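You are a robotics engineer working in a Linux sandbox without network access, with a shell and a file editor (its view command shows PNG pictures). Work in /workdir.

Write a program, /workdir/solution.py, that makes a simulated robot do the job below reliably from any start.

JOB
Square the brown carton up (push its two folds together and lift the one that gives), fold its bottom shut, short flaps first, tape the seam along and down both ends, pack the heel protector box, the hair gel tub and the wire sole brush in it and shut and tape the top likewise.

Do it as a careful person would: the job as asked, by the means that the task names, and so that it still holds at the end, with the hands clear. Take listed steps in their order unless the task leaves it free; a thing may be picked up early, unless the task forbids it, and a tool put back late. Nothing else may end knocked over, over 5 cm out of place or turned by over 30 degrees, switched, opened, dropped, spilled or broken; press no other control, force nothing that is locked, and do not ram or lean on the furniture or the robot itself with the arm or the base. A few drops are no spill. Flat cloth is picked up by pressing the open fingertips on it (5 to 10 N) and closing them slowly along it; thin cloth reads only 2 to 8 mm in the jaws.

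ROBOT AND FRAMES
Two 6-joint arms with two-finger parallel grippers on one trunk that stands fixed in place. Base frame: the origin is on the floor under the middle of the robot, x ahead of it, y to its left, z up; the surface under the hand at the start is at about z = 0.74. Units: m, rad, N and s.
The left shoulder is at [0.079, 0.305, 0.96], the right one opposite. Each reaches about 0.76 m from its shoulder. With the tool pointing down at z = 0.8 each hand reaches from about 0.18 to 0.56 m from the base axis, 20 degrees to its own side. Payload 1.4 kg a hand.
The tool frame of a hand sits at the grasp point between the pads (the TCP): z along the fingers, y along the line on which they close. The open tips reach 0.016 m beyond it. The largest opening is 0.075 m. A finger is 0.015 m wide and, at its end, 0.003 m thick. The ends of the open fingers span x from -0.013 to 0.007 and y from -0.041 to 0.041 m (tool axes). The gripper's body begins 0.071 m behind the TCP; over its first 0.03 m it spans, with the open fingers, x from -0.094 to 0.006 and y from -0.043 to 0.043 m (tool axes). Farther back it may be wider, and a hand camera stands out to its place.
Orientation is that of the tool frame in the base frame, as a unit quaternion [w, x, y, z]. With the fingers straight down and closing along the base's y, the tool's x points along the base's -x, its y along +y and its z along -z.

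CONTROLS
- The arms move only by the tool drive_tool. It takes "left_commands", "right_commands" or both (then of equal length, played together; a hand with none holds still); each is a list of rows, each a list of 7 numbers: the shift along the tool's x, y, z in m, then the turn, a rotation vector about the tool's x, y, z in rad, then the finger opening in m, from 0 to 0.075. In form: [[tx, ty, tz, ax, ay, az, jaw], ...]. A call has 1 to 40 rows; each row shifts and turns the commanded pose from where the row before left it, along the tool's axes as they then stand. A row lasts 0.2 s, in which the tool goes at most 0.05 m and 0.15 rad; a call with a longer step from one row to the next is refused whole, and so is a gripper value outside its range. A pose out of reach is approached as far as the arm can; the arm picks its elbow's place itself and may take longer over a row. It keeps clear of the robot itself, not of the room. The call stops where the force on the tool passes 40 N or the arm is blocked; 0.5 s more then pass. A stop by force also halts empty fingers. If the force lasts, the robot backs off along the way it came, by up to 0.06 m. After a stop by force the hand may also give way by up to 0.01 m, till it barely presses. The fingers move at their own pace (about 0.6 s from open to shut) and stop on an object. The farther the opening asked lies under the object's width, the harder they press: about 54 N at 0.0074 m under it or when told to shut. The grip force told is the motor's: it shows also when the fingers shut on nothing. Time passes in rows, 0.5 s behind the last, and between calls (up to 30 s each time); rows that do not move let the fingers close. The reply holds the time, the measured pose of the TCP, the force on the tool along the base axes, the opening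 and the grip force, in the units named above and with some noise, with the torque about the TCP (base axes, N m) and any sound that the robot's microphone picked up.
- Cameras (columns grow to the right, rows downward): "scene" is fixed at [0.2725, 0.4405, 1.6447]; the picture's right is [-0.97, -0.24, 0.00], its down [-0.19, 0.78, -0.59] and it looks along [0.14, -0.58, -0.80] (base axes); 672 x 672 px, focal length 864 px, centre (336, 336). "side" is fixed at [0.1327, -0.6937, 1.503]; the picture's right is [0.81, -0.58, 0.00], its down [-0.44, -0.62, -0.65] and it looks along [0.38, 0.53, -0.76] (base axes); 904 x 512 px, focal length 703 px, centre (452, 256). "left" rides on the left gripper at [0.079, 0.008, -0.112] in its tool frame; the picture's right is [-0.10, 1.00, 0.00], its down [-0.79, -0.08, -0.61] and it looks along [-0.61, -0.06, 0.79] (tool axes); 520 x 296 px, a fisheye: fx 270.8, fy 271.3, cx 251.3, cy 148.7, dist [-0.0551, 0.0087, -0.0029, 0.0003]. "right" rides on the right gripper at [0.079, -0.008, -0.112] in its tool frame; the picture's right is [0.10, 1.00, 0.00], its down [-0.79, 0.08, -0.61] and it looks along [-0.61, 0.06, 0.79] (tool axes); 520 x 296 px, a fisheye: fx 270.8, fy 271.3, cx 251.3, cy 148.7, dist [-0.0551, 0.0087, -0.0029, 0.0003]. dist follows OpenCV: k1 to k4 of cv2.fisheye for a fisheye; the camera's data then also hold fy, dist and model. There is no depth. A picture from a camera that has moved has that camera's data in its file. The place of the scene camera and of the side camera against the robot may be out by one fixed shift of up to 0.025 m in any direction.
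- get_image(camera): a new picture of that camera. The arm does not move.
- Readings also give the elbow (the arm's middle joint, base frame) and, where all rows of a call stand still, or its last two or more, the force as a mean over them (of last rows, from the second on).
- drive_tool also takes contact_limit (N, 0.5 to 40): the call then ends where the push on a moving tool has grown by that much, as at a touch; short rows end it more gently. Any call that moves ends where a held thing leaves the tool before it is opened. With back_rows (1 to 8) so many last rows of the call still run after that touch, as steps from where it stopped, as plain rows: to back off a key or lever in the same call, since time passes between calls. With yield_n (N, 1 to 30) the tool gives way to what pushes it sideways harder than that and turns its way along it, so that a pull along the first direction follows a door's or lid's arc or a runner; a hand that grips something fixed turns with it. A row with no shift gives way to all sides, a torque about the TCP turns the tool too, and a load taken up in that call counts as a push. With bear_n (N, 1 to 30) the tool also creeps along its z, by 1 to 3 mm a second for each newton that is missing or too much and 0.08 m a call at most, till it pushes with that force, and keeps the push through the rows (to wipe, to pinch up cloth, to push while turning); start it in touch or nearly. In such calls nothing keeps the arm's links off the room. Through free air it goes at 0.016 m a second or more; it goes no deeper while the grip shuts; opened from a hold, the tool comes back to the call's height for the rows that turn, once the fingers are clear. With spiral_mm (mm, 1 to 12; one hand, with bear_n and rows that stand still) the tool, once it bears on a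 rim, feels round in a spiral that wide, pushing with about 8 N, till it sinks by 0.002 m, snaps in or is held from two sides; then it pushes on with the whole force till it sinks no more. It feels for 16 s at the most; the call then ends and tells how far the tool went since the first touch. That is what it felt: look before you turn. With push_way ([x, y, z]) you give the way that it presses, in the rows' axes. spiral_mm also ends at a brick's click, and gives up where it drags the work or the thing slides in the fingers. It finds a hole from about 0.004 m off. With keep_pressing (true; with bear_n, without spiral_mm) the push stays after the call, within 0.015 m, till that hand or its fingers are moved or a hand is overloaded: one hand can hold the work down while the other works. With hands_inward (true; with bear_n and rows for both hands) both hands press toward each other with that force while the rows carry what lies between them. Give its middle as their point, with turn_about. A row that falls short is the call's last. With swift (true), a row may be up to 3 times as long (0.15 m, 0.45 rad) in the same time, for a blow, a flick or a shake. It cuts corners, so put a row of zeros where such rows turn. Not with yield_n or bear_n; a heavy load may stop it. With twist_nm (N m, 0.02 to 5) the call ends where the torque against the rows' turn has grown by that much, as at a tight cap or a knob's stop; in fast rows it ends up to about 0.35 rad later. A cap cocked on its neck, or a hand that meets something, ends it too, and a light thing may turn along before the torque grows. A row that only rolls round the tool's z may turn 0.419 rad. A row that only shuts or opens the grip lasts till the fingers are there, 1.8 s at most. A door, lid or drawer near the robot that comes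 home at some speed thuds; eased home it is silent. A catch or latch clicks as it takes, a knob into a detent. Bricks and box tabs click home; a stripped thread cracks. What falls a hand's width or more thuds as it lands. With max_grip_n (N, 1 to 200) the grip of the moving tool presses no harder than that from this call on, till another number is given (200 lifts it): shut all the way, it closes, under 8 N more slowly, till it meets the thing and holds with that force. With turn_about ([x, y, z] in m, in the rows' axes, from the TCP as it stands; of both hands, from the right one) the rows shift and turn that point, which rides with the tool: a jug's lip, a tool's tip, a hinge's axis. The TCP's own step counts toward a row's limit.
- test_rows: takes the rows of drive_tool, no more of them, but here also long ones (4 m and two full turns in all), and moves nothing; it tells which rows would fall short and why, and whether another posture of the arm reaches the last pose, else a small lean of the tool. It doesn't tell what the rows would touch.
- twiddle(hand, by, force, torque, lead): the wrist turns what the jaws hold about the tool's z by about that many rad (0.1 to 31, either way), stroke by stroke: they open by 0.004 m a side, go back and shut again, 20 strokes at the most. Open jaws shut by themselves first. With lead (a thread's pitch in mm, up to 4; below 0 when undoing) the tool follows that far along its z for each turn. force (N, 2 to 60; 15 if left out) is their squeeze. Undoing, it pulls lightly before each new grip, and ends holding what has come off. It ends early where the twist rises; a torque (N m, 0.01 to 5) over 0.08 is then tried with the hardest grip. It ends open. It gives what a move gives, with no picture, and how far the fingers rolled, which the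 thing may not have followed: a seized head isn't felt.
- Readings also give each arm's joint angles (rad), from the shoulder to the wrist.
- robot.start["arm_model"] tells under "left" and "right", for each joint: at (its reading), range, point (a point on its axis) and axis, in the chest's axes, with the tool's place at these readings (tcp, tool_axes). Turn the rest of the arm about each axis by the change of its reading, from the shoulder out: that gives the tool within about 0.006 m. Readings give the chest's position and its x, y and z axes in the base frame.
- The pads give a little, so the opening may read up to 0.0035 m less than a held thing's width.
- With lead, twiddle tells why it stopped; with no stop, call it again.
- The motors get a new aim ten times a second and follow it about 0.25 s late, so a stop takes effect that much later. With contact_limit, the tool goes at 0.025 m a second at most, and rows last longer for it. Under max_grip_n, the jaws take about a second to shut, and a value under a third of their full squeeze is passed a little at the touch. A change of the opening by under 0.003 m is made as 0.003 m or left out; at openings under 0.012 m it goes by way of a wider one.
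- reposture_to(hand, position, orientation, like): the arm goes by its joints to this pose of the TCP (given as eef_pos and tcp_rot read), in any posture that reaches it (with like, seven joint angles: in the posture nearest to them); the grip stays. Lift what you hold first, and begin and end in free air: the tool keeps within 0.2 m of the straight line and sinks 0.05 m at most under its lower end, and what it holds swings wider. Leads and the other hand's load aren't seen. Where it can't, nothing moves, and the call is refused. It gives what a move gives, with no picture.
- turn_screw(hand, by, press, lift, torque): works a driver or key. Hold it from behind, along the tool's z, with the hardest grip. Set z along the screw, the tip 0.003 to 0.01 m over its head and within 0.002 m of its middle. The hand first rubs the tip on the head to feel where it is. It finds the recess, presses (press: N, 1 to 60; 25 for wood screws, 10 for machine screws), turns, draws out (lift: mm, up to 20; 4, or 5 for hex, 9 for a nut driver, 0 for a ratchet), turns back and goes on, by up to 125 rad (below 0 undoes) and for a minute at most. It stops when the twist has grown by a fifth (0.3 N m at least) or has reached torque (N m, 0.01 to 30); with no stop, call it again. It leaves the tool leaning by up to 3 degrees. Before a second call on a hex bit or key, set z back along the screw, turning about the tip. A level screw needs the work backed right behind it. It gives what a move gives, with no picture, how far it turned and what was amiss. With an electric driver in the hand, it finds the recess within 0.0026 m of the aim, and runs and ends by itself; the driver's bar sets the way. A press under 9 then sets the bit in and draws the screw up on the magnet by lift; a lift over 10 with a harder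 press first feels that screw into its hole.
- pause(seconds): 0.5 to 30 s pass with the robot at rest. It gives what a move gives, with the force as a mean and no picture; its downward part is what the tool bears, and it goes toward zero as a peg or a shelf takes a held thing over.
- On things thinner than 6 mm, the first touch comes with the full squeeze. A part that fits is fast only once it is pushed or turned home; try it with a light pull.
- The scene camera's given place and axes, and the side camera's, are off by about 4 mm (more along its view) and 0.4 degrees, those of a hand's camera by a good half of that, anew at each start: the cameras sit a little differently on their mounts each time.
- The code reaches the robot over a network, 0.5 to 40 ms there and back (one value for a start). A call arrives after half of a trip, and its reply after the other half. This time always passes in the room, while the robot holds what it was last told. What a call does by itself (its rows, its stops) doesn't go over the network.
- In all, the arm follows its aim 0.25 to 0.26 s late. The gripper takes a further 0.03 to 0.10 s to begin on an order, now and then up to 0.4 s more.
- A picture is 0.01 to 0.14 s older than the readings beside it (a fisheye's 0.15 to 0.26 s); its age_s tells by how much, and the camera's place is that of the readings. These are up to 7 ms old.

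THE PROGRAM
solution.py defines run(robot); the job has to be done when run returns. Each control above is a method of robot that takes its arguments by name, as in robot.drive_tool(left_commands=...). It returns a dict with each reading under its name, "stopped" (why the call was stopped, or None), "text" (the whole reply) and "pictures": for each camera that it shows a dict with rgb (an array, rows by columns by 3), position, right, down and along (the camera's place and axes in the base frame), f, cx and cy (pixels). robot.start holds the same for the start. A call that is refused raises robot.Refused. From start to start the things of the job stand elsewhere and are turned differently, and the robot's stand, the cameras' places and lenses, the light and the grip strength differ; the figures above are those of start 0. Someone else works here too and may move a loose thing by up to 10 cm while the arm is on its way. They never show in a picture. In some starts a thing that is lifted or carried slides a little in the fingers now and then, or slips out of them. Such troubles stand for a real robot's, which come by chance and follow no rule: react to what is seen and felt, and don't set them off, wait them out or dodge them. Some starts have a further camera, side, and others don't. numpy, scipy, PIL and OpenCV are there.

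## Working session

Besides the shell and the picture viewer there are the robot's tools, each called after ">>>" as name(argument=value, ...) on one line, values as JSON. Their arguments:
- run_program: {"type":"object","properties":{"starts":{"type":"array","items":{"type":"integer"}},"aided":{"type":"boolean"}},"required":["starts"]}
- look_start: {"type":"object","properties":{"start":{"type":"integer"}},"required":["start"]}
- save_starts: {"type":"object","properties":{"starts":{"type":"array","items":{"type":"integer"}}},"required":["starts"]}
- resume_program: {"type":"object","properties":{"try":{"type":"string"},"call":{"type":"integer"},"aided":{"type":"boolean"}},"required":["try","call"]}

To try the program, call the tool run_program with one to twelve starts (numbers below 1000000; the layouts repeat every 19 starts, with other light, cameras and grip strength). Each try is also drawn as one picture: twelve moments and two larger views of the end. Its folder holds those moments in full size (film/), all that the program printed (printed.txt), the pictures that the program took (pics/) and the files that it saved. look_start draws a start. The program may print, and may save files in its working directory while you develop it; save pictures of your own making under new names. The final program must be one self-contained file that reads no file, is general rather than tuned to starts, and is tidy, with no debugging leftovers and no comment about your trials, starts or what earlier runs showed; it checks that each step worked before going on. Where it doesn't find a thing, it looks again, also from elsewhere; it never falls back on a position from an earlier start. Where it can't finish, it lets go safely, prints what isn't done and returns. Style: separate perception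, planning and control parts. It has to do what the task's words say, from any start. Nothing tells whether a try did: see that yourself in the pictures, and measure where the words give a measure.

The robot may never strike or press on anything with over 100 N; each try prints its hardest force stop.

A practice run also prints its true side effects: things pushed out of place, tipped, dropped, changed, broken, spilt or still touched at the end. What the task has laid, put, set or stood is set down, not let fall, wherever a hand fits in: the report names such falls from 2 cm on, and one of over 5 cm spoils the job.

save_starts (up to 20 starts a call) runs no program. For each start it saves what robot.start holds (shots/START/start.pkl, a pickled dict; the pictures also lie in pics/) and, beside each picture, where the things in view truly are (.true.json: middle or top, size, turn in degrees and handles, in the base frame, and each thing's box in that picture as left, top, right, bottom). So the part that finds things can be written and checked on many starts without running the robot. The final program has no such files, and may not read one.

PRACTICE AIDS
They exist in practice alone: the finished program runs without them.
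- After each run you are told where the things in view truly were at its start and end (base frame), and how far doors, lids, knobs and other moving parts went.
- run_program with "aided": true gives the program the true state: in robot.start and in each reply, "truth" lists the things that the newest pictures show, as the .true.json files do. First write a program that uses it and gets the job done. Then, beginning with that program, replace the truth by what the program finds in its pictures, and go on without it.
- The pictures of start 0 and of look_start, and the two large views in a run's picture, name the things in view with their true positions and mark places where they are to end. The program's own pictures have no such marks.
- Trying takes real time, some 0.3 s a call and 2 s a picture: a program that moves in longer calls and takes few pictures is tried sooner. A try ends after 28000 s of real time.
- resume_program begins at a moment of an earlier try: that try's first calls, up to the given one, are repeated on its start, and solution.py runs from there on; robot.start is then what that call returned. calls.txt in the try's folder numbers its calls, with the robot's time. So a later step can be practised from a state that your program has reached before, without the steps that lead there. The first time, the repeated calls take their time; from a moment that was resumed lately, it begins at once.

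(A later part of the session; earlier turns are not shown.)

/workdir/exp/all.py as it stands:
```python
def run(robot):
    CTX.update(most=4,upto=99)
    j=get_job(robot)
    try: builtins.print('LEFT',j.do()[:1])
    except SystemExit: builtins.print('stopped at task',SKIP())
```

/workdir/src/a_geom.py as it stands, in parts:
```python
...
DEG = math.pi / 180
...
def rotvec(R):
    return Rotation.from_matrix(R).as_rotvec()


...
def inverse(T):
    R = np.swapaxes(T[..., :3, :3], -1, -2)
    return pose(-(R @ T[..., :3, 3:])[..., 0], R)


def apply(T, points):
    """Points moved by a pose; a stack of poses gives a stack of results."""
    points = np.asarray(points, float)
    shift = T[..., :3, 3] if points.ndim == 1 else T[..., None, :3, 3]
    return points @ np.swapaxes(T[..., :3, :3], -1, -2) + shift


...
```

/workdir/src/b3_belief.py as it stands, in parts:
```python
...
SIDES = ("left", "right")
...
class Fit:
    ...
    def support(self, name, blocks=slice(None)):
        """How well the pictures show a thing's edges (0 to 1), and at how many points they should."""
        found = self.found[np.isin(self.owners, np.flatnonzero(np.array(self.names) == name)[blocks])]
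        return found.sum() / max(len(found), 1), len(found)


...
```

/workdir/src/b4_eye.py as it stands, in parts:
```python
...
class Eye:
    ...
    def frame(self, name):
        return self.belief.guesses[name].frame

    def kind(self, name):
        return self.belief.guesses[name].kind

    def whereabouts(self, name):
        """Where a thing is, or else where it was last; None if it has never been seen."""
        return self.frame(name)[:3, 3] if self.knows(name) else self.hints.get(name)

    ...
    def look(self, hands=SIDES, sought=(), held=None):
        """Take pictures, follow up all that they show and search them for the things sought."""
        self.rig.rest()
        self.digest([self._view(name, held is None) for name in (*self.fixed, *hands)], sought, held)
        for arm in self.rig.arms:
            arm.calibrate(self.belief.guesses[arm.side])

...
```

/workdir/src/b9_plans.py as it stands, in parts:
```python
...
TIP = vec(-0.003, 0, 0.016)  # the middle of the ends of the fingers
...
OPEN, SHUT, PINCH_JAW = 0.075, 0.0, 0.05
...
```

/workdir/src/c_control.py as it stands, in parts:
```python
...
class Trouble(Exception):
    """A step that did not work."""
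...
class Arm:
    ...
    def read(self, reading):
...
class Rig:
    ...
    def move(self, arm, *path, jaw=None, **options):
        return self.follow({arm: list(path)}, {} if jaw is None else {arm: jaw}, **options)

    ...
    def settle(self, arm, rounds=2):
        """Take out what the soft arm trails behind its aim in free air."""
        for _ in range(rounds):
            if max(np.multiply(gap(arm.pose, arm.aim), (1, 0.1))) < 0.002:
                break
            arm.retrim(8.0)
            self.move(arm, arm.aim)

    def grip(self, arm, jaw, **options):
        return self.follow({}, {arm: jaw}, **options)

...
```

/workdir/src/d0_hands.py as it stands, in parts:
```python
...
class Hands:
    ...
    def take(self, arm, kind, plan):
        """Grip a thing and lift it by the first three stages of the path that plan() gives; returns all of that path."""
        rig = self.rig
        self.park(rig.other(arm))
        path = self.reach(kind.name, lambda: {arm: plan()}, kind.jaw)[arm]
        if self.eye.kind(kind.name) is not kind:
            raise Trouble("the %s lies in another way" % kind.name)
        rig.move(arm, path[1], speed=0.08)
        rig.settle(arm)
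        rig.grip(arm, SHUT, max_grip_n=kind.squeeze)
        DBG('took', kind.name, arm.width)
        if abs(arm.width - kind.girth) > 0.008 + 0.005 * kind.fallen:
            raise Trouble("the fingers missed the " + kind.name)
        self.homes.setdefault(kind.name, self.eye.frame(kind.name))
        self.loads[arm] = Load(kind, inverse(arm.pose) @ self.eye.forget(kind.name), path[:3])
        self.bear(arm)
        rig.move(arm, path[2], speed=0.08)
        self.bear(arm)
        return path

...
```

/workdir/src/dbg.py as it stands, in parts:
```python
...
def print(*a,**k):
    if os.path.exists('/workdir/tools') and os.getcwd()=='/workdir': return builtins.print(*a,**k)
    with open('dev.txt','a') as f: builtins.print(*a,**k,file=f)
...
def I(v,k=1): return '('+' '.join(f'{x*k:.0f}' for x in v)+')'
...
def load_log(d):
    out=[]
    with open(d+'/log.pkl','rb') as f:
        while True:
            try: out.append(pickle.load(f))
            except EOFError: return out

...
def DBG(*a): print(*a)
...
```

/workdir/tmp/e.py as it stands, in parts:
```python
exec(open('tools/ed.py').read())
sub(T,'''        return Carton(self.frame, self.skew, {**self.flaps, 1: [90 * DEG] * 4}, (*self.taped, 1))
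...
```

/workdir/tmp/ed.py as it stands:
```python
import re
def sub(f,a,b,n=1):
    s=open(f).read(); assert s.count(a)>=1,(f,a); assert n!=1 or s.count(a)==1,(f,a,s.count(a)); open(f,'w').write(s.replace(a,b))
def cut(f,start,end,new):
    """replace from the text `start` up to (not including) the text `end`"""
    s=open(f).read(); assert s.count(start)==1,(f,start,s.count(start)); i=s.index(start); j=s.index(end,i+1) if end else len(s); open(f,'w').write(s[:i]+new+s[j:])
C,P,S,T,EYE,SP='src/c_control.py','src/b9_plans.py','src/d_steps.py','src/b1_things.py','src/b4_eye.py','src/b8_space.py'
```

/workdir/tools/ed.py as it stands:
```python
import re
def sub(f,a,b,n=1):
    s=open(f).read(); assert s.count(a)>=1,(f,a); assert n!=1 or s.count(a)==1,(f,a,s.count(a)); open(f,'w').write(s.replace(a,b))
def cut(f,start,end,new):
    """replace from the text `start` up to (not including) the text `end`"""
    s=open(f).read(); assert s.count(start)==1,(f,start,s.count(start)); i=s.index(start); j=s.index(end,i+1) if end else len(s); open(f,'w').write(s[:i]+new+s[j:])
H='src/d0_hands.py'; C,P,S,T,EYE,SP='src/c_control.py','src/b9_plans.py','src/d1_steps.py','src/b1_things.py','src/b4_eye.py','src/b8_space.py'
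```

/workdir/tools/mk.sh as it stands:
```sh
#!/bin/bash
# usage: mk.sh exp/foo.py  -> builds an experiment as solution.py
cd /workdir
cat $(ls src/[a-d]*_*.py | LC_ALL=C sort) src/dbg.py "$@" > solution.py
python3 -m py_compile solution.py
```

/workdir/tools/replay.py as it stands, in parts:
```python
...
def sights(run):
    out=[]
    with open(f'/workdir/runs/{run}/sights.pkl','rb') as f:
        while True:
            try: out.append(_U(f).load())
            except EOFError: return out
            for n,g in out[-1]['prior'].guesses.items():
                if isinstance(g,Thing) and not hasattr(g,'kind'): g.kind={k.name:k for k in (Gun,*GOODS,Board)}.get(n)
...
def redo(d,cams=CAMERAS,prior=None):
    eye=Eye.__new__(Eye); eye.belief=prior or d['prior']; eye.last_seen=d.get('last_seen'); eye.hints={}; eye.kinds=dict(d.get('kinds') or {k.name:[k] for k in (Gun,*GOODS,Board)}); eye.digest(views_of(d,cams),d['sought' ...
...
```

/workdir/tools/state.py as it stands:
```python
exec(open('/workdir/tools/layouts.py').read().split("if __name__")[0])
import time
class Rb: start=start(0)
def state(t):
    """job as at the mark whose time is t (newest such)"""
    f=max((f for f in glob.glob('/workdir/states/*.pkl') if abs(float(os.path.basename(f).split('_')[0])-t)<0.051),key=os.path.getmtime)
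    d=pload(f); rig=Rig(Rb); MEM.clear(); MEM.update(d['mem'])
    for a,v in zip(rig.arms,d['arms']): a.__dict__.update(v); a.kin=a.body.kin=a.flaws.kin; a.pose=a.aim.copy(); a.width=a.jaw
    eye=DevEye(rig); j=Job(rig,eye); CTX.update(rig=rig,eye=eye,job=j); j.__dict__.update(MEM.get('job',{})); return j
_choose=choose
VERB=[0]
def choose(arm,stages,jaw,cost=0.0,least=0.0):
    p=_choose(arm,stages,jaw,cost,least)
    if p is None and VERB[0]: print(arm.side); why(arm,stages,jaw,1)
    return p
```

```bash
cd /workdir && grep -n "" runs/104_start33/dev.txt | sed -n '/t53[0-9]/,/t65[0-9]/p' | cut -c1-220 | head -40; echo; grep -n "" runs/104_start34/dev.txt | sed -n '/t43[0-9]/,/t52[0-9]/p' | cut -c1-220 | head -30
```

```text
36:<t434.5 c380> tints [0.72, 0.62, 0.68, 0.86, 0.33]
37:<t442.8 c387> Done: shutting and taping the bottom
38:nudge left (3, 0.074, np.float64(0.06)) c(451 -192 853) yaw-69 z(-1 -2 100) sk1 +(90 90 90 90) -(-1 2 1 -0)
39:[nudged] c(454 -188 854) yaw-66  sk0 +(90 90 90 90)
40:<t462.7 c402> clasp c(440 -220 809) yaw-100 z(98 -17 -0) sk0 +(90 90 90 90) -(-1 2 0 0) (0.33, 0.0182, 0.0228) (0.28, 0.0141, 0.02)
41:A step did not work: the left arm has no free way
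42:   @t465.4 turn_over>tip_over>reach>approach>travel 
43:[again] c(454 -188 854) yaw-66  sk0 +(90 90 90 90)
44:<t483.2 c417> clasp c(440 -220 809) yaw-100 z(98 -17 -0) sk0 +(90 90 90 90) -(-1 2 1 0) (0.32, 0.0188, 0.0227) (0.28, 0.0141, 0.0201)
45:[tipped] c(442 -221 808) yaw-100 z(99 -17 0) sk0 +(0 90 90 90)
46:<t516.6 c446> place (470 -220 -55)
47:carry left c(470 -220 792) yaw-55 z(0 0 100) sk-0 +(-0 -0 0 2) -(90 90 90 90) (0.35, 0.0276, 0.0276)
48:[carried] c(476 -223 790) yaw-55 z(0 0 -100) sk0 +(90 0 90 90)
49:<t546.2 c470> Done: turning the carton over
50:took heel protector box 0.0508
51:relayed heel protector box (370 31 740)
52:<t570.1 c491> took heel protector box 0.0493
53:held ('(-0 0 1)', '(0 0 -0)')
54:release (-27 -13 -23) (-3 -1 -4)
55:   good ('(-11 -12 0)', 1, 3)
56:<t610.4 c532> Done: packing the heel protector box
57:took hair gel tub 0.0538
58:held ('(-3 2 2)', '(2 2 -0)')
59:release (63 -17 -18) (-1 1 -5)
60:  EYE@649 box(4 2 -6)0[0.31 12]
61:   good ('(67 -15 2)', 84, 0)
62:<t649.9 c571> Done: packing the hair gel tub
63:took wire sole brush 0.0294
64:relayed wire sole brush (370 -0 741)
65:<t676.7 c593>   EYE@686 box(4 2 -6)0[0.05 1]
```

```bash
cd /workdir && sed -n 1,246p src/dbg.py | cut -c1-220 | grep -n "^def \|^class " ; cat tools/seg.py | head -30
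```

```text
9:def print(*a,**k):
13:class _P(pickle.Pickler):
18:class _U(pickle.Unpickler):
20:def pdump(o,f):
22:def pload(f):
24:def _key(r):
26:def mark(rig,tag=''):
31:class Counter:
41:def get_rig(robot):
55:def tip_pose(p,R):
57:def flat_frame(th):
60:def things(reply):
65:def tr(rig, names=None):
79:def I(v,k=1): return '('+' '.join(f'{x*k:.0f}' for x in v)+')'
80:def st(rig, tag, arms=None, names=None):
88:def snap(rig, tag, *cams):
99:def _logged(self,*a,**k):
111:def load_log(d):
118:def true_carton(th,nan=False):
137:def box_str(th):
140:def true_blocks(th, carton=True, skip=()):
147:def see(rig,cams=('scene','side')):
155:def why(arm,stages,jaw,k=3):
165:def named_like(c,R):
168:def true_sheet(th):
170:def cs(c): return f"c{I(c.frame[:3,3],1000)} yaw{yaw_of(c.frame)/DEG:.0f} z{I(c.frame[:3,2],100)} sk{c.skew/DEG:.0f} +{I(c.flaps[1]/DEG)} -{I(c.flaps[-1]/DEG)}"
173:def true_frame(th,name):
176:def carton_error(c,th):
181:def errors(eye,th,every=False):
196:class DevEye(Eye):
216:def DBG(*a): print(*a)
217:def MARK():
220:def SKIP(): return MEM.get('k',0)
221:def PASSED():
224:def WHERE(e):
229:def SHOW(tag):
234:def get_job(robot):
238:def ROLLER():
241:def GOOD(g):
245:def DBG2(*a):
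"""seg.py RUN t0 t1 side [thing]: hand, lag, force and a thing's truth call by call"""
exec(open('/workdir/tools/state.py').read())
import sys
run,t0,t1,side=sys.argv[1],float(sys.argv[2]),float(sys.argv[3]),{'l':'left','r':'right'}[sys.argv[4][0]]
for l in load_log('runs/'+run):
    if t0<=l['t']<=t1:
        r=l[side]; s=''
        for n,t in l['truth'].items():
            if len(sys.argv)>5 and sys.argv[5] in n and not n.startswith('brown'): s=f"{I(t['centre'],1000)} y{t['yaw']:.0f} t{t.get('tilt')}"
        if len(sys.argv)>5 and sys.argv[5]=='carton' and true_carton(l['truth']): s=cs(true_carton(l['truth']))
        extra=[x for x in r['text'].split('\n') if x.strip() and not x.startswith(('time_s','left_','right_','chest','left joints allow','right joints allow')) and 'stops so far' not in x]
        print(l['t'],I(apply(r['pose'],TIP),1000),'z'+I(r['pose'][:3,2],100),'lag'+I(apply(r['aim'],TIP)-apply(r['pose'],TIP),1000),'F'+I(r['F']),r['w'],s.replace('-0 ','0 '),' '.join(extra)[:60])
```

```bash
cd /workdir && grep -n -B4 -A10 "missed the heel" runs/104_start33/dev.txt | cut -c1-220; python3 tools/seg.py 104_start33 535 600 l heel | cut -c1-150 | head -40; cat src/b8_space.py | sed -n 95,157p
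```

```text
40-<t522.0 c449> Done: turning the carton over
41-took heel protector box 0.049
42-relayed heel protector box (370 2 740)
43-<t544.6 c470> took heel protector box 0.0
44:A step did not work: the fingers missed the heel protector box
45-   @t561.7 pack>take 
46-[again] c(474 -225 790) yaw-55 z(0 0 -100) sk1 +(0 90 90 0)
47-<t576.2 c491> took heel protector box 0.049
48-held ('(2 -1 -1)', '(-0 -0 -0)')
49-release (-28 -13 -23) (-3 -2 -3)
50-   good ('(-16 -14 0)', 1, 4)
51-<t611.5 c528> Done: packing the heel protector box
52-took hair gel tub 0.0531
53-  EYE@634 tub(6 1 1)0[0.49 112]
54-held ('(-3 -2 0)', '(-0 2 0)')
537.0 (371 -1 799) z(0 -1 -100) lag(-1 1 -1) F(-1 0 0) 0.049 (371 0 797) y-60 t1 
538.4 (370 -0 760) z(0 -1 -100) lag(-0 0 -2) F(0 -1 2) 0.049 (370 0 759) y-60 t1 
539.1 (369 1 757) z(-0 -1 -100) lag(1 -1 1) F(-3 5 3) 0.049 (369 2 756) y-60 t0 
539.9 (369 1 758) z(-0 -0 -100) lag(1 -1 0) F(1 -1 -1) 0.049 (369 2 756) y-60 t0 
540.8 (370 3 757) z(-0 -0 -100) lag(0 -3 1) F(2 -2 -0) 0.0748 (369 2 756) y-60 t0 
542.2 (369 3 824) z(-1 0 -100) lag(1 -3 4) F(-3 3 -2) 0.0748 (369 2 756) y-60 t0 
547.1 (339 292 1027) z(35 -44 -83) lag(-2 -1 1) F(3 1 4) 0.0748 (369 2 756) y-60 t0 
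551.7 (339 292 1027) z(35 -44 -83) lag(-2 -1 1) F(2 1 0) 0.0748 (369 2 756) y-60 t0 
554.6 (339 292 1027) z(35 -44 -83) lag(-2 -1 1) F(1 0 -0) 0.0748 (313 18 756) y-61 t0 
555.4 (339 292 1027) z(35 -44 -83) lag(-2 -1 1) F(2 -0 1) 0.0748 (313 18 756) y-61 t0 
556.1 (339 292 1027) z(35 -44 -83) lag(-2 -1 1) F(2 -0 -0) 0.0748 (313 18 756) y-61 t0 
561.7 (339 292 1027) z(35 -44 -83) lag(-2 -1 1) F(1 0 1) 0.0748 (323 32 758) y-53 t6 
564.1 (339 292 1027) z(35 -44 -83) lag(-2 -1 2) F(0 0 -1) 0.0748 (323 31 756) y-51 t0 
565.7 (339 292 1027) z(35 -44 -83) lag(-2 -1 2) F(1 0 0) 0.0748 (323 31 756) y-51 t0 
570.5 (339 292 1027) z(35 -44 -83) lag(-2 -1 2) F(1 -0 -0) 0.0748 (323 31 756) y-51 t0 
572.8 (339 292 1027) z(35 -44 -83) lag(-2 -1 2) F(1 -0 1) 0.0748 (323 31 756) y-51 t0 
579.1 (339 292 1027) z(34 -44 -83) lag(-2 -1 2) F(1 2 0) 0.0748 (323 31 756) y-51 t0 
579.9 (339 292 1027) z(34 -44 -83) lag(-2 -1 2) F(1 0 1) 0.0748 (323 31 756) y-51 t0 
582.8 (339 292 1027) z(34 -44 -83) lag(-2 -1 2) F(1 -1 1) 0.0748 (323 31 756) y-51 t0 
583.5 (339 292 1027) z(34 -44 -83) lag(-2 -1 2) F(1 0 0) 0.0748 (323 31 756) y-51 t0 
586.1 (339 292 1027) z(35 -44 -83) lag(-2 -1 2) F(0 0 0) 0.0748 (321 31 756) y-51 t0 
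587.2 (339 292 1027) z(34 -44 -83) lag(-2 -1 2) F(0 -0 0) 0.0748 (321 30 792) y-51 t0 
590.3 (339 292 1027) z(34 -44 -83) lag(-2 -1 2) F(0 -0 -0) 0.0748 (457 -190 957) y-55 t17 
591.0 (339 292 1027) z(34 -44 -83) lag(-2 -1 2) F(1 1 0) 0.0748 (456 -189 954) y-55 t16 
595.4 (339 292 1027) z(34 -44 -83) lag(-2 -1 2) F(1 -0 0) 0.0748 (458 -191 894) y-54 t11 
596.8 (339 292 1027) z(34 -44 -83) lag(-2 -1 2) F(0 0 0) 0.0748 (455 -191 848) y-55 t5 
598.3 (339 292 1027) z(34 -44 -83) lag(-2 -1 2) F(0 0 0) 0.0748 (450 -217 807) y-55 t3 
599.3 (339 292 1027) z(34 -44 -83) lag(-2 -1 2) F(1 -0 -0) 0.0748 (451 -218 791) y-55 t3 
        return np.minimum(room, np.minimum(apart(balls, self.claim[0]), apart(body.reckoned(q + give, held), self.claim[1])) - self.ARM_GAP)


def background(balls):
    """The back of the table, where other things may stand, brought as near as some balls leave room for."""
    low = balls[balls[..., 2] - balls[..., 3] < TABLE + BACKGROUND.half[2] + 0.03]
    front = max([0.57, *(low[:, 0] + low[:, 3])]) + 0.03
    return Block(pose((front + BACKGROUND.half[0], 0, TABLE)), 2 * BACKGROUND.half)


def find_route(body, held, obstacles, start, goal, wanted=0.03):
    """Postures that lead from one posture to another with room to spare, or None."""
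    kin = body.kin
    low, high = np.minimum(kin.limits[:, 0] + 0.1, np.minimum(start, goal)), np.maximum(kin.limits[:, 1] - 0.1, np.maximum(start, goal))
    low[2] = min(0.5, start[2], goal[2])
    weights = vec(0.45, 0.45, 0.35, 0.2, 0.17, 0.08)
    ends = [(q, obstacles.room(body, held, q) - 0.002) for q in (start, goal)]
    rng = np.random.default_rng(0)

    def length(a, b):
        return np.linalg.norm((a - b) * weights, axis=-1)

    def fits(q):
        need = min(wanted, *(room + 0.15 * length(q, end) for end, room in ends))
        return obstacles.room(body, held, q) >= need and math.dist(apply(kin.forward(q), kin.centre)[:2], kin.base[:2]) > 0.1

    def clear(a, b):
        count = math.ceil(length(a, b) / 0.012)
        return all(fits(a + (b - a) * k / count) for k in rng.permutation(count) + 1)

    def chain(tree, i):
        return [] if i is None else chain(tree, tree[1][i]) + [tree[0][i]]

    if clear(start, goal):
        return [start, goal]
    trees = [([start], [None]), ([goal], [None])]
    for attempt in range(1500):
        (nodes, parents), (others, _) = trees[attempt % 2], trees[1 - attempt % 2]
        spread = 0.25 + attempt / 1000
        target = np.clip(start + rng.uniform(-0.1, 1.1) * (goal - start) + rng.normal(0, spread, 6), low, high)
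        near = int(length(np.array(nodes), target).argmin())
        q = nodes[near] + (target - nodes[near]) * min(1.0, rng.uniform(0.04, 0.2) / max(length(nodes[near], target), 1e-9))
        if not clear(nodes[near], q):
            continue
        nodes.append(q)
        parents.append(near)
        meet = int(length(np.array(others), q).argmin())
        if clear(q, others[meet]):
            i, j = (len(nodes) - 1, meet) if attempt % 2 == 0 else (meet, len(nodes) - 1)
            route = chain(trees[0], i) + chain(trees[1], j)[::-1]
            break
    else:
        return None
    for _ in range(40):
        i, j = sorted(rng.integers(0, len(route) - 1, 2))
        a, b = (route[k] + rng.uniform() * (route[k + 1] - route[k]) for k in (i, j))
        if i < j and clear(a, b):
            route = route[:i + 1] + [a, b] + route[j + 1:]
    short = [0]
    while short[-1] < len(route) - 1:
        short.append(next(k for k in range(len(route) - 1, short[-1], -1)
                          if k == short[-1] + 1 or clear(route[short[-1]], route[k])))
    return [route[k] for k in short]
```

```bash
cd /workdir && cat tools/replay.py | head -70; ls runs/104_start33/pics | wc -l; python3 tools/seg.py 104_start33 545 566 r heel | cut -c1-150 | head -40
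```

```text
"""offline replay of recorded looks: python3 tools/replay.py RUN [chain] [t ...]"""
exec(open('/workdir/tools/state.py').read())
import sys
def sights(run):
    out=[]
    with open(f'/workdir/runs/{run}/sights.pkl','rb') as f:
        while True:
            try: out.append(_U(f).load())
            except EOFError: return out
            for n,g in out[-1]['prior'].guesses.items():
                if isinstance(g,Thing) and not hasattr(g,'kind'): g.kind={k.name:k for k in (Gun,*GOODS,Board)}.get(n)
def views_of(d,cams=CAMERAS):
    out=[]
    for v in d['views']:
        if v.name in cams: w=copy.copy(v); w.rgb=np.float32(cv2.imdecode(v.rgb,1)); w.free=cv2.imdecode(v.free,0); out.append(w)
    return out
def redo(d,cams=CAMERAS,prior=None):
    eye=Eye.__new__(Eye); eye.belief=prior or d['prior']; eye.last_seen=d.get('last_seen'); eye.hints={}; eye.kinds=dict(d.get('kinds') or {k.name:[k] for k in (Gun,*GOODS,Board)}); eye.digest(views_of(d,cams),d['sought'],d['held']); return eye
def show(fit,k=1.0,cams=CAMERAS,only=None):
    ims=[]; fit.place_cameras()
    S=Scenery([b for t in fit.belief.things().values() for b in t.blocks()])
    for v in fit.views:
        if v.name not in cams: continue
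        t=Trace(v,S,4); f=(t.weights*np.exp(-0.5*t.offsets**2/1.44)).sum(1)
        im=cv2.resize(np.clip(v.rgb[:,:,::-1],0,255).astype(np.uint8),None,fx=k,fy=k,interpolation=cv2.INTER_CUBIC)
        for q,g in zip(t.pixels,f): cv2.circle(im,tuple(np.int32((q+.5)*k*16)),14,(0,255,0) if g>0.25 else (0,0,255),-1,cv2.LINE_AA,4)
        px=t.pixels if only is None else t.pixels[np.array(fit.names)[t.owners]==only]
        if (v.stance is None or only) and len(px):
            lo=np.maximum(px.min(0)*k-25,0).astype(int); hi=(px.max(0)*k+25).astype(int); im=im[lo[1]:hi[1],lo[0]:hi[0]]
        if len(px): ims.append(im)
    return ims
def tile(ims,f='/workdir/tmp/a.png',width=1500):
    rows=[[]]
    for im in ims:
        if sum(i.shape[1] for i in rows[-1])+im.shape[1]>width: rows.append([])
        rows[-1].append(im)
    rows=[np.hstack([np.pad(i,((0,max(j.shape[0] for j in r)-i.shape[0]),(0,0),(0,0))) for i in r]) for r in rows if r]
    w=max(r.shape[1] for r in rows); cv2.imwrite(f,np.vstack([np.pad(r,((0,0),(0,w-r.shape[1]),(0,0))) for r in rows]))
if __name__=='__main__':
    L=sights(sys.argv[1]); ts=[float(a) for a in sys.argv[2:] if a[0].isdigit()]; cams=[c for c in CAMERAS if '-'+c not in sys.argv]; V2[0]='-v' in sys.argv; ims=[]
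    for d in L:
        if ts and min(abs(d['t']-t) for t in ts)>0.6: continue
        t0=time.time(); eye=redo(d,cams); print(f"{d['t']:.0f}",d['step'][1 if d['step'][0] in('inspect','glance') else 0],errors(eye,d['truth'],bool(ts)),f'{time.time()-t0:.1f}s')
        if ts: ims+=show(eye.fit,1.5 if '-c' in sys.argv else 1,only='carton' if '-c' in sys.argv else None)
    if ims: tile(ims)
530
547.1 (293 -546 982) z(64 23 -73) lag(-0 0 -2) F(-0 0 1) 0.0751 (369 2 756) y-60 t0 
551.7 (371 -2 827) z(-11 18 -98) lag(0 2 -0) F(-3 -1 -0) 0.0751 (369 2 756) y-60 t0 
554.6 (367 12 772) z(-10 19 -98) lag(-3 1 -14) F(2 -2 4) 0.0751 (313 18 756) y-61 t0 
555.4 (367 12 772) z(-10 19 -98) lag(-3 0 -13) F(1 -4 9) 0.0751 (313 18 756) y-61 t0 
556.1 (367 13 771) z(-10 19 -98) lag(-3 0 -13) F(2 -4 14) 0.0751 (313 18 756) y-61 t0 
561.7 (359 20 772) z(-14 23 -96) lag(5 -7 -14) F(-0 -4 13) 0.0 (323 32 758) y-53 t6 
564.1 (361 20 774) z(-14 24 -96) lag(-2 0 -2) F(4 4 -0) 0.0 (323 31 756) y-51 t0 
565.7 (370 5 828) z(-15 23 -96) lag(-1 1 4) F(4 3 -1) 0.0 (323 31 756) y-51 t0 
```

```bash
cd /workdir && cat > tools/jumps.py <<'EOF'
"""jumps.py RUN...: things that moved by themselves; slips"""
exec(open('/workdir/tools/state.py').read())
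import sys
for run in sys.argv[1:]:
    L=load_log('runs/'+run); last={}
    for i,l in enumerate(L):
        for n,t in l['truth'].items():
            if n.startswith('brown carton ') or 'centre' not in t: continue
            c=np.array(t['centre'])
            if n in last:
                c0,y0,l0=last[n]
                d=np.linalg.norm((c-c0)[:2])
                if d>0.015 and abs(c[2]-c0[2])<0.004 and l['t']-l0['t']<12:
                    moves=[np.linalg.norm((l[s]['pose'][:3,3]-l0[s]['pose'][:3,3])[:2]-(c-c0)[:2]) for s in SIDES]
                    dist=[np.linalg.norm(l0[s]['pose'][:3,3]-c0) for s in SIDES]
                    if c[2]<0.80 and (min(dist)>0.17 or (not n.startswith('brown') and min(moves)>0.02 and min(l[s]['w'] for s in SIDES)>0.06)) or (n.startswith('brown') and d>0.025 and min(moves)>0.03 and abs(t['yaw']-y0)<3):
                        print(run,l0['t'],l['t'],n,I(c0,1000),I(c,1000),f"dyaw {t['yaw']-y0:.0f}",'dist',I(dist,1000),l.get('step',''))
            last[n]=(c,t['yaw'],l)
EOF
python3 tools/jumps.py 100_start24 100_start25 100_start27 100_start28 100_start29 100_start30 104_start33 104_start34 104_start35 104_start36 2>&1 | cut -c1-200
```

```text
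Traceback (most recent call last):
  File "/workdir/tools/jumps.py", line 18, in <module>
    last[n]=(c,t['yaw'],l)
               ~^^^^^^^
KeyError: 'yaw'
```

```bash
cd /workdir && sed -i "s/if n.startswith('brown carton ') or 'centre' not in t: continue/if n.startswith('brown carton ') or 'centre' not in t or 'yaw' not in t: continue/" tools/jumps.py && python3 tools/jumps.py 100_start24 100_start25 100_start27 100_start28 100_start29 100_start30 104_start33 104_start34 104_start35 104_start36 2>&1 | cut -c1-200; sed -n 95,116p src/dbg.py | cut -c1-250
```

```text
100_start27 152.7 155.9 brown carton (437 -185 742) (459 -196 742) dyaw -7 dist (578 201) 
100_start28 122.0 125.5 brown carton (432 -193 742) (453 -198 742) dyaw -6 dist (585 203) 
100_start29 638.7 643.4 wire sole brush (370 -87 753) (350 -66 753) dyaw -5 dist (482 529) 
100_start30 120.2 123.3 brown carton (437 -191 742) (459 -197 742) dyaw -6 dist (581 204) 
104_start33 551.7 554.6 heel protector box (369 2 756) (313 18 756) dyaw -1 dist (413 87) 
104_start35 637.6 642.1 wire sole brush (371 62 753) (412 37 753) dyaw 0 dist (373 661) 
        pickle.dump(dict(pic=p, truth=things(r), q={a.side:a.q for a in rig.arms}, pose={a.side:a.pose for a in rig.arms}), open(f"s{_n[0]:03d}_{tag}_{c}.pkl",'wb'))

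LOG=[]
_follow=Rig.follow
def _logged(self,*a,**k):
    for arm,p in a[0].items():
        m=min(arm.flaws.nominal.margin(arm.loaded(*(s if isinstance(s,tuple) else (s,NO_FORCE)))) for s in p)
        if m<0.01: print('!!MARGIN',arm.side,round(m,3))
    r=_follow(self,*a,**k)
    extra=[l for l in self.reply['text'].split('\n') if not l.startswith(('time_s','left_','right_','chest','left joints allow','right joints allow')) and 'stops so far' not in l]
    extra=[l for l in extra if l.strip()!='heard: rip']
    if extra: print('  <'+' | '.join(extra).replace('heard: ','').replace('; the commanded pose is now the measured one','').replace('stopped in ','')[:150]+'>',end='')
    LOG.append(dict(t=self.reply['time_s'],stop=r,truth=things(self.reply),**{x.side:dict(told=x.told.copy(),aim=x.aim.copy(),text=self.reply['text'],pose=x.pose.copy(),q=x.q.copy(),F=x.force.copy(),M=x.moment.copy(),w=x.width) for x in self.arms}))
    with open('log.pkl','ab') as f: pickle.dump(LOG[-1],f)
    return r
Rig.follow=_logged
def load_log(d):
    out=[]
    with open(d+'/log.pkl','rb') as f:
        while True:
            try: out.append(pickle.load(f))
            except EOFError: return out
```

```bash
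cd /workdir && grep -h "held" runs/100_start*/dev.txt runs/104_start*/dev.txt | sed 's/.*held/held/' | awk '{printf "%s | ", $0} END {print ""}' | sed "s/held //g; s/['()]//g" | cut -c1-1500; cat > tmp/lags.py <<'EOF'
exec(open('/workdir/tools/state.py').read())
import sys
for run in sys.argv[1:]:
    L=load_log('runs/'+run); out=[]
    for i in range(3,len(L)):
        for s in SIDES:
            a,b=L[i-1][s],L[i][s]
            if a['w']>0.058 and b['w']<a['w']-0.012 and b['pose'][2,3]<0.79 and np.linalg.norm(a['aim']-b['aim'])<0.02 and a['pose'][2,2]<-0.5:
                k=i-1
                while np.linalg.norm(L[k-1][s]['aim']-a['aim'])<0.005: k-=1
                r=L[k][s]; out.append(s[0]+I(apply(r['aim'],TIP)-apply(r['pose'],TIP),1000)+f"{b['w']*1000:.0f}")
    print(run,' '.join(out))
EOF
python3 tmp/lags.py 100_start24 100_start27 100_start28 100_start29 104_start33 104_start34 104_start35 104_start36
```

```text
1 3 -4, -0 5 0 | 0 -1 1, -0 0 -1 | -0 -2 -1, -3 1 0 | None | thing left the tool>[pinched 0.0211] c466 -212 791 yaw-52 z0 -1 -100 sk0 +90 90 90 90 | -5 1 -33, -4 6 -0 | 0 2 -1, 0 0 1 | -3 1 -2, -0 1 -0 | -2 1 0, 0 -0 -0 | 0 1 1, 2 -2 0 | -0 -3 1, -2 0 0 | -2 1 -2, 0 1 -0 | thing left the tool>[pinched 0.0325] c434 -195 856 yaw-52 z-2 1 100 sk-2 +14 1 153 0 | -1 1 -1, -0 -0 0 | -2 2 1, 0 0 0 | -3 2 1, 3 2 -0 | -1 -1 2, -0 0 0 | thing left the tool>[pinched 0.0229] c466 -209 790 yaw-51 z0 1 100 sk-1 +15 -1 162 0 | -0 3 -1, 0 0 0 | thing left the tool>[pinched 0.0175] c437 -198 857 yaw-51 z-2 2 100 sk-2 +14 0 166 0 | -0 2 -4, -0 3 -0 | -0 -1 -0, 0 0 0 | 0 4 1, 2 -2 -0 | -0 1 1, 4 0 0 | thing left the tool>[pinched 0.0211] c470 -211 791 yaw-53 z0 0 -100 sk1 +90 90 90 90 | 7 2 -4, -0 2 -0 | 0 2 -6, 2 8 0 | -5 1 -2, -0 3 0 | thing left the tool>[pinched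 0.0223] c438 -210 855 yaw-54 z1 0 -100 sk-2 +0 0 0 0 | -4 3 -2, -0 1 -1 | 2 -1 -1, -0 -0 -0 | -3 -2 0, -0 2 0 | -1 -4 -1, 1 -0 2 | -4 1 -3, -0 1 -1 | 6 0 -8, -0 7 -0 | -0 0 1, 0 0 -0 | -3 2 2, 2 2 -0 | 2 -1 -2, 2 -1 0 | 1 1 -0, -0 1 -0 | 0 2 -1, -0 1 -0 | 6 -1 -2, 0 -2 -0 | -3 2 1, 3 1 -0 | -2 -1 5, 0 -2 -0 | 1 1 -1, -1 1 -0 | 1 2 -1, -0 0 -0 | -1 1 -2, -1 0 -1 | 5 -2 -1, 0 0 0 | 1 -1 0, -3 0 -1 | 1 1 1, 1 -0 0 | -1 0 -3, 0 -1 -1 | 1 1 -2, -1 -0 -1 | 
100_start24 r(0 1 -1)22 r(2 0 -1)22 r(1 -1 -4)52 r(-2 -1 -5)53 r(1 1 -2)22 r(2 4 -8)22 r(-2 1 -7)22
100_start27 r(2 -1 -1)22 r(2 2 -2)22 l(0 2 -5)49 r(-2 2 -0)49 l(-4 -1 -2)53 r(-1 -3 -1)53 r(2 3 -1)22 r(-1 2 -3)22
100_start28 r(2 1 3)22 r(1 4 -0)22 l(2 0 1)49 r(3 -3 -2)49 r(0 -1 -3)53 r(3 5 0)22 r(-1 3 -6)22
100_start29 r(1 -0 -2)22 r(1 3 -2)22 l(-2 1 -3)49 r(-1 -1 -2)49 r(2 1 1)53 r(1 1 -2)22 r(-1 4 -7)22
104_start33 r(-0 1 -1)22 r(1 4 -1)22 l(-3 0 -5)49 r(-3 1 -14)0 r(-3 -0 -2)49 r(4 5 2)53 r(1 2 -1)22 r(0 4 -5)22
104_start34 r(5 -2 1)22 r(2 2 -2)22 l(-0 -0 -1)51 r(-2 -2 1)49 r(3 -1 1)54 r(0 3 -1)22 r(2 4 -7)22
104_start35 r(2 3 0)22 r(1 3 -2)22 l(-1 -1 -4)49 r(2 -1 -0)49 l(-3 -0 0)53 r(0 -2 -2)53 r(1 3 -2)22 r(2 3 -2)22 r(1 2 -0)22
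104_start36 r(-2 1 -2)22 r(1 3 0)22 l(-3 -2 -1)52 r(-2 -3 -4)49 l(-4 0 -2)53 r(1 -1 -1)53 r(1 4 -1)22 r(1 2 -3)22 r(1 2 -3)22
```

```bash
cd /workdir && grep -n "held" runs/100_start24/dev.txt | cut -c1-160; grep -n -A12 "(-5 1 -33)" runs/100_start24/dev.txt | cut -c1-200; cat tools/tapelog.py | head -30 | cut -c1-220
```

```text
24:held ('(1 3 -4)', '(-0 5 0)')
41:held ('(0 -1 1)', '(-0 0 -1)')
47:held ('(-0 -2 -1)', '(-3 1 0)')
55:held None
64:  <row 1 (left hand): the held thing left the tool>[pinched 0.0211] c(466 -212 791) yaw-52 z(0 -1 -100) sk0 +(90 90 90 90)
71:held ('(-5 1 -33)', '(-4 6 -0)')
81:held ('(0 2 -1)', '(0 0 1)')
71:held ('(-5 1 -33)', '(-4 6 -0)')
72-  <snap, rip>felt (-0 -0 2)
73-felt (0 0 -1)
74-  <row 9 (left hand): the arm was blocked (hand on something outside)>  <snap, rip>felt (-1 1 0)
75-felt (0 -0 -0)
76-  <snap, rip>  <snap>[taped] c(472 -220 790) yaw-54 z(0 0 -100) sk0 +(0 0 0 0)
77-<t868.8 c760> tints [0.67, 0.79, 0.82, 0.44, 0.71]
78-took gun 0.0218
79-[clamp] c(472 -219 790) yaw-54 z(0 0 -100) sk0 +(0 0 0 0)
80-  EYE@917 gun(-1 -1 -2)-66[0.42 368]
81-held ('(0 2 -1)', '(0 0 1)')
82-felt (-0 -0 4)
83-felt (0 0 -2)
"""roller, tilt and sounds during the taping: tapelog.py RUN [from to]"""
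exec(open('/workdir/tools/replay.py').read().split("if __name__")[0])
run=sys.argv[1]; L=load_log('runs/'+run); SS=sights(run); t0,t1=(map(float,sys.argv[2:4]) if len(sys.argv)>2 else (0,1e9))
for d in SS:
    if d['held']=='gun' and t0<d['t']<t1:
        eye=redo(d); hold=inverse(d['tools']['right'])@eye.frame('gun'); c=eye.carton; print('hold',I((hold@Gun.TAPING[0])[:3,3],1000),I(rotvec((hold@Gun.TAPING[0])[:3,:3])/DEG)); out=[]
        for l in L:
            if d['t']<l['t']<d['t']+110:
                g=inverse(c.frame)@l['right']['pose']@hold; a=inverse(c.frame)@l['right']['aim']@hold; p=apply(g,Gun.ROLLER); txt=l['right']['text']
                if float(os.environ.get('X0',-1))<p[0]<float(os.environ.get('X',-0.07)) and np.linalg.norm(p)<0.15:
                    tilt=lambda g: math.atan2(g[0,0],-g[2,0])/DEG
                    s=f"{I(p,1000)}{tilt(g):.0f}/{tilt(a):.0f}"+('SNAP' if 'snap' in txt else '')+'r'*txt.count('rip\n')*0+('~' if 'heard' in txt and 'rip' in txt.split('heard')[1].split(chr(10))[0] else '')
                    if not out or out[-1]!=s: out.append(s)
        print(' '.join(out))
```

```bash
cd /workdir && cat > tmp/hold.py <<'EOF'
exec(open('/workdir/tools/state.py').read())
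import sys
# true centre of a held thing in the hand's frame, printed when it changes
for run in sys.argv[1:]:
    L=load_log('runs/'+run); last={}
    for l in L:
        for n,t in l['truth'].items():
            if n.startswith('brown') or 'board' in n or 'centre' not in t: continue
            for s in SIDES:
                r=l[s]; p=apply(inverse(r['pose']),np.array(t['centre']))
                g={'red tape gun':0.022,'wire sole brush':0.029,'heel protector box':0.049,'hair gel tub':0.053}.get(n)
                if g and abs(r['w']-g)<0.004 and np.linalg.norm(p)<(0.14 if 'gun' in n else 0.06):
                    k=(n,s)
                    if k not in last or l['t']-last[k][1]>25: last[k]=[p,l['t'],p]
                    if np.linalg.norm(p-last[k][0])>(0.016 if 'gun' in n else 0.008): print(run,l['t'],n,s,I(last[k][0],1000),'->',I(p,1000)); last[k][0]=p
                    last[k][1]=l['t']
EOF
python3 tmp/hold.py 100_start24 100_start27 100_start28 100_start29 104_start33 104_start34 104_start35 104_start36 | head -50
```

```text
100_start24 758.7 red tape gun right (50 -15 10) -> (40 -14 39)
100_start27 971.4 red tape gun right (46 -16 9) -> (-53 16 30)
100_start29 936.8 red tape gun right (48 -19 12) -> (63 -17 18)
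104_start33 640.6 hair gel tub right (-5 -5 19) -> (-2 1 24)
104_start35 1074.0 red tape gun right (48 -17 11) -> (-62 17 11)
```

```bash
cd /workdir && cat > tmp/helds.py <<'EOF'
exec(open('/workdir/tools/replay.py').read().split("if __name__")[0])
for run in sys.argv[1:]:
    for d in sights(run):
        if d['held']:
            eye=redo(d); n=d['held']; p=d['prior'].guesses[n].frame; f=eye.frame(n)
            print(run[4:],round(d['t']),n[:4],I((inverse(p)@f)[:3,3],1000),I(rotvec((inverse(p)@f)[:3,:3])/DEG),np.round(eye.fit.support(n),2),[v.name for v in d['views']][:2])
EOF
python3 tmp/helds.py 100_start24 104_start33 104_start34 2>&1 | tail -30
```

```text
start24 311 gun (1 3 -3) (-0 5 0) [  0.42 362.  ] ['scene', 'side']
start24 484 heel (0 -1 1) (-1 0 -1) [  0.53 124.  ] ['scene', 'side']
start24 524 hair (0 -2 -1) (-2 1 0) [  0.5 100. ] ['scene', 'side']
start24 588 wire (-4 -2 1) (1 1 3) [  0.31 153.  ] ['scene', 'side']
start24 784 gun (-5 2 -30) (-4 6 -0) [  0.46 376.  ] ['scene', 'side']
start24 917 gun (0 2 -1) (0 0 1) [  0.43 367.  ] ['scene', 'side']
start33 346 gun (-4 3 -1) (-0 2 -1) [  0.52 350.  ] ['scene', 'side']
start33 594 heel (2 -1 -0) (-0 -0 -0) [  0.47 127.  ] ['scene', 'side']
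start33 634 hair (-2 -2 0) (-0 2 0) [  0.49 112.  ] ['scene', 'side']
start33 708 wire (-1 -4 -1) (1 -0 2) [  0.43 187.  ] ['scene', 'side']
start33 901 gun (-4 1 -2) (0 1 -1) [  0.53 349.  ] ['scene', 'side']
start34 352 gun (6 0 -6) (0 7 -0) [  0.56 330.  ] ['scene', 'side']
start34 592 heel (0 0 1) (0 -0 -0) [ 0.69 90.  ] ['scene', 'side']
start34 629 hair (-3 2 2) (2 2 -0) [  0.57 100.  ] ['scene', 'side']
start34 699 wire (2 -1 -2) (2 -1 0) [  0.62 171.  ] ['scene', 'side']
start34 884 gun (0 1 -0) (-0 1 -0) [  0.59 331.  ] ['scene', 'side']
```

```bash
cd /workdir && python3 - <<'EOF'
exec(open('tools/ed.py').read())
sub(H,"""        rig.move(arm, path[1], speed=0.08)
        rig.settle(arm)
        rig.grip(arm, SHUT, max_grip_n=kind.squeeze)""","""        rig.move(arm, path[1], speed=0.08)
        before = self.eye.frame(kind.name)
        self.eye.look([arm.side])
        DBG('at grasp', I((inverse(before) @ self.eye.frame(kind.name))[:3, 3], 1000), np.round(self.eye.fit.support(kind.name), 2))
        if math.dist(before[:3, 3], self.eye.whereabouts(kind.name)) > 0.012:
            raise Trouble("the %s is not where it was" % kind.name)
        rig.settle(arm)
        rig.grip(arm, SHUT, max_grip_n=kind.squeeze)""")
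EOF
grep -n "def amiss" -A8 src/*.py | cut -c1-200; grep -n "^def \|^class " src/b9_plans.py | cut -c1-150
```

```text
src/b9_plans.py:121:def amiss(frame, goal):
src/b9_plans.py-122-    """How far a frame is from a goal, turn included."""
src/b9_plans.py-123-    far, turn = gap(frame, goal)
src/b9_plans.py-124-    return far + 0.2 * turn
src/b9_plans.py-125-
src/b9_plans.py-126-
src/b9_plans.py-127-def slides_toward(sheet, goal):
src/b9_plans.py-128-    """Places for the flat carton that are nearer to a goal, the best first."""
src/b9_plans.py-129-    turn = gap(sheet.frame, goal.frame)[1]
7:def spread_turns():
24:def turns_about(y, slants=np.arange(-90, 91, 5) * DEG):
29:def touching(point, normal, turns, jaw=0.0):
35:class Stage:
42:def choose(arm, stages, jaw, cost=0.0, least=0.0):
59:def around(blocks, carton=None, touched=(), claim=None, floors=()):
67:def clearance(carton, blocks):
74:def passes(carton, frames, blocks):
79:def each(choices, turns):
85:def facing(target, heading, slant, distance, askance):
92:def plan_withdrawal(arm, space):
99:def plan_lookout(arm, target, blocks, claim, wall=None):
121:def amiss(frame, goal):
127:def slides_toward(sheet, goal):
136:def plan_slide(left, right, sheet, goal, blocks):
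161:def plan_squeeze(left, right, sheet, blocks, gauge, least=0.0):
203:def squaring_place(left, right, sheet, blocks):
213:def pinches(offsets, span):
224:def at_flap(carton, side, poses, blocks, claim, push=0.0):
230:def closing_in(carton, side, pinch, bend):
237:def plan_carry(arm, carton, goal, blocks, claim):
259:def pushing_frame(carton, side):
266:def pushed(carton, side, aside, distance):
274:def pushes_toward(carton, goal):
283:def plan_nudge(arm, carton, side, aside, distance, blocks, claim):
295:def plan_clasp(left, right, carton, goal, blocks):
335:def plan_roll(arm, carton, side, blocks):
357:def plan_brace(left, right, carton, goal, blocks):
390:def plan_crease(arm, carton, side, blocks, early, late):
417:def plan_tuck(arm, carton, blocks, early, late):
443:def plan_clamp(arm, carton, blocks):
471:def plan_taping(carton, hold, moments):
481:def can_tape(arm, carton, hold):
486:def plan_steady(arm, carton, blocks, claim):
497:def can_shut(left, right, carton, blocks):
510:def shutting_place(left, right, sealed, blocks):
527:def taking(grips, space):
532:def plan_transfer(arm, grips, start, goal, space, jaw, cost=0.0):
537:def good_grips(point, tilts, leans=(0,)):
543:def plan_stow(arm, carton, good):
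558:def fetching_grips(good):
565:def plan_fetch(arm, good, frame, space):
570:def plan_relay(giver, taker, good, frame, board, blocks, carton):
```

```bash
cd /workdir && tools/mk.sh exp/all.py
```

```text
(no output)
```

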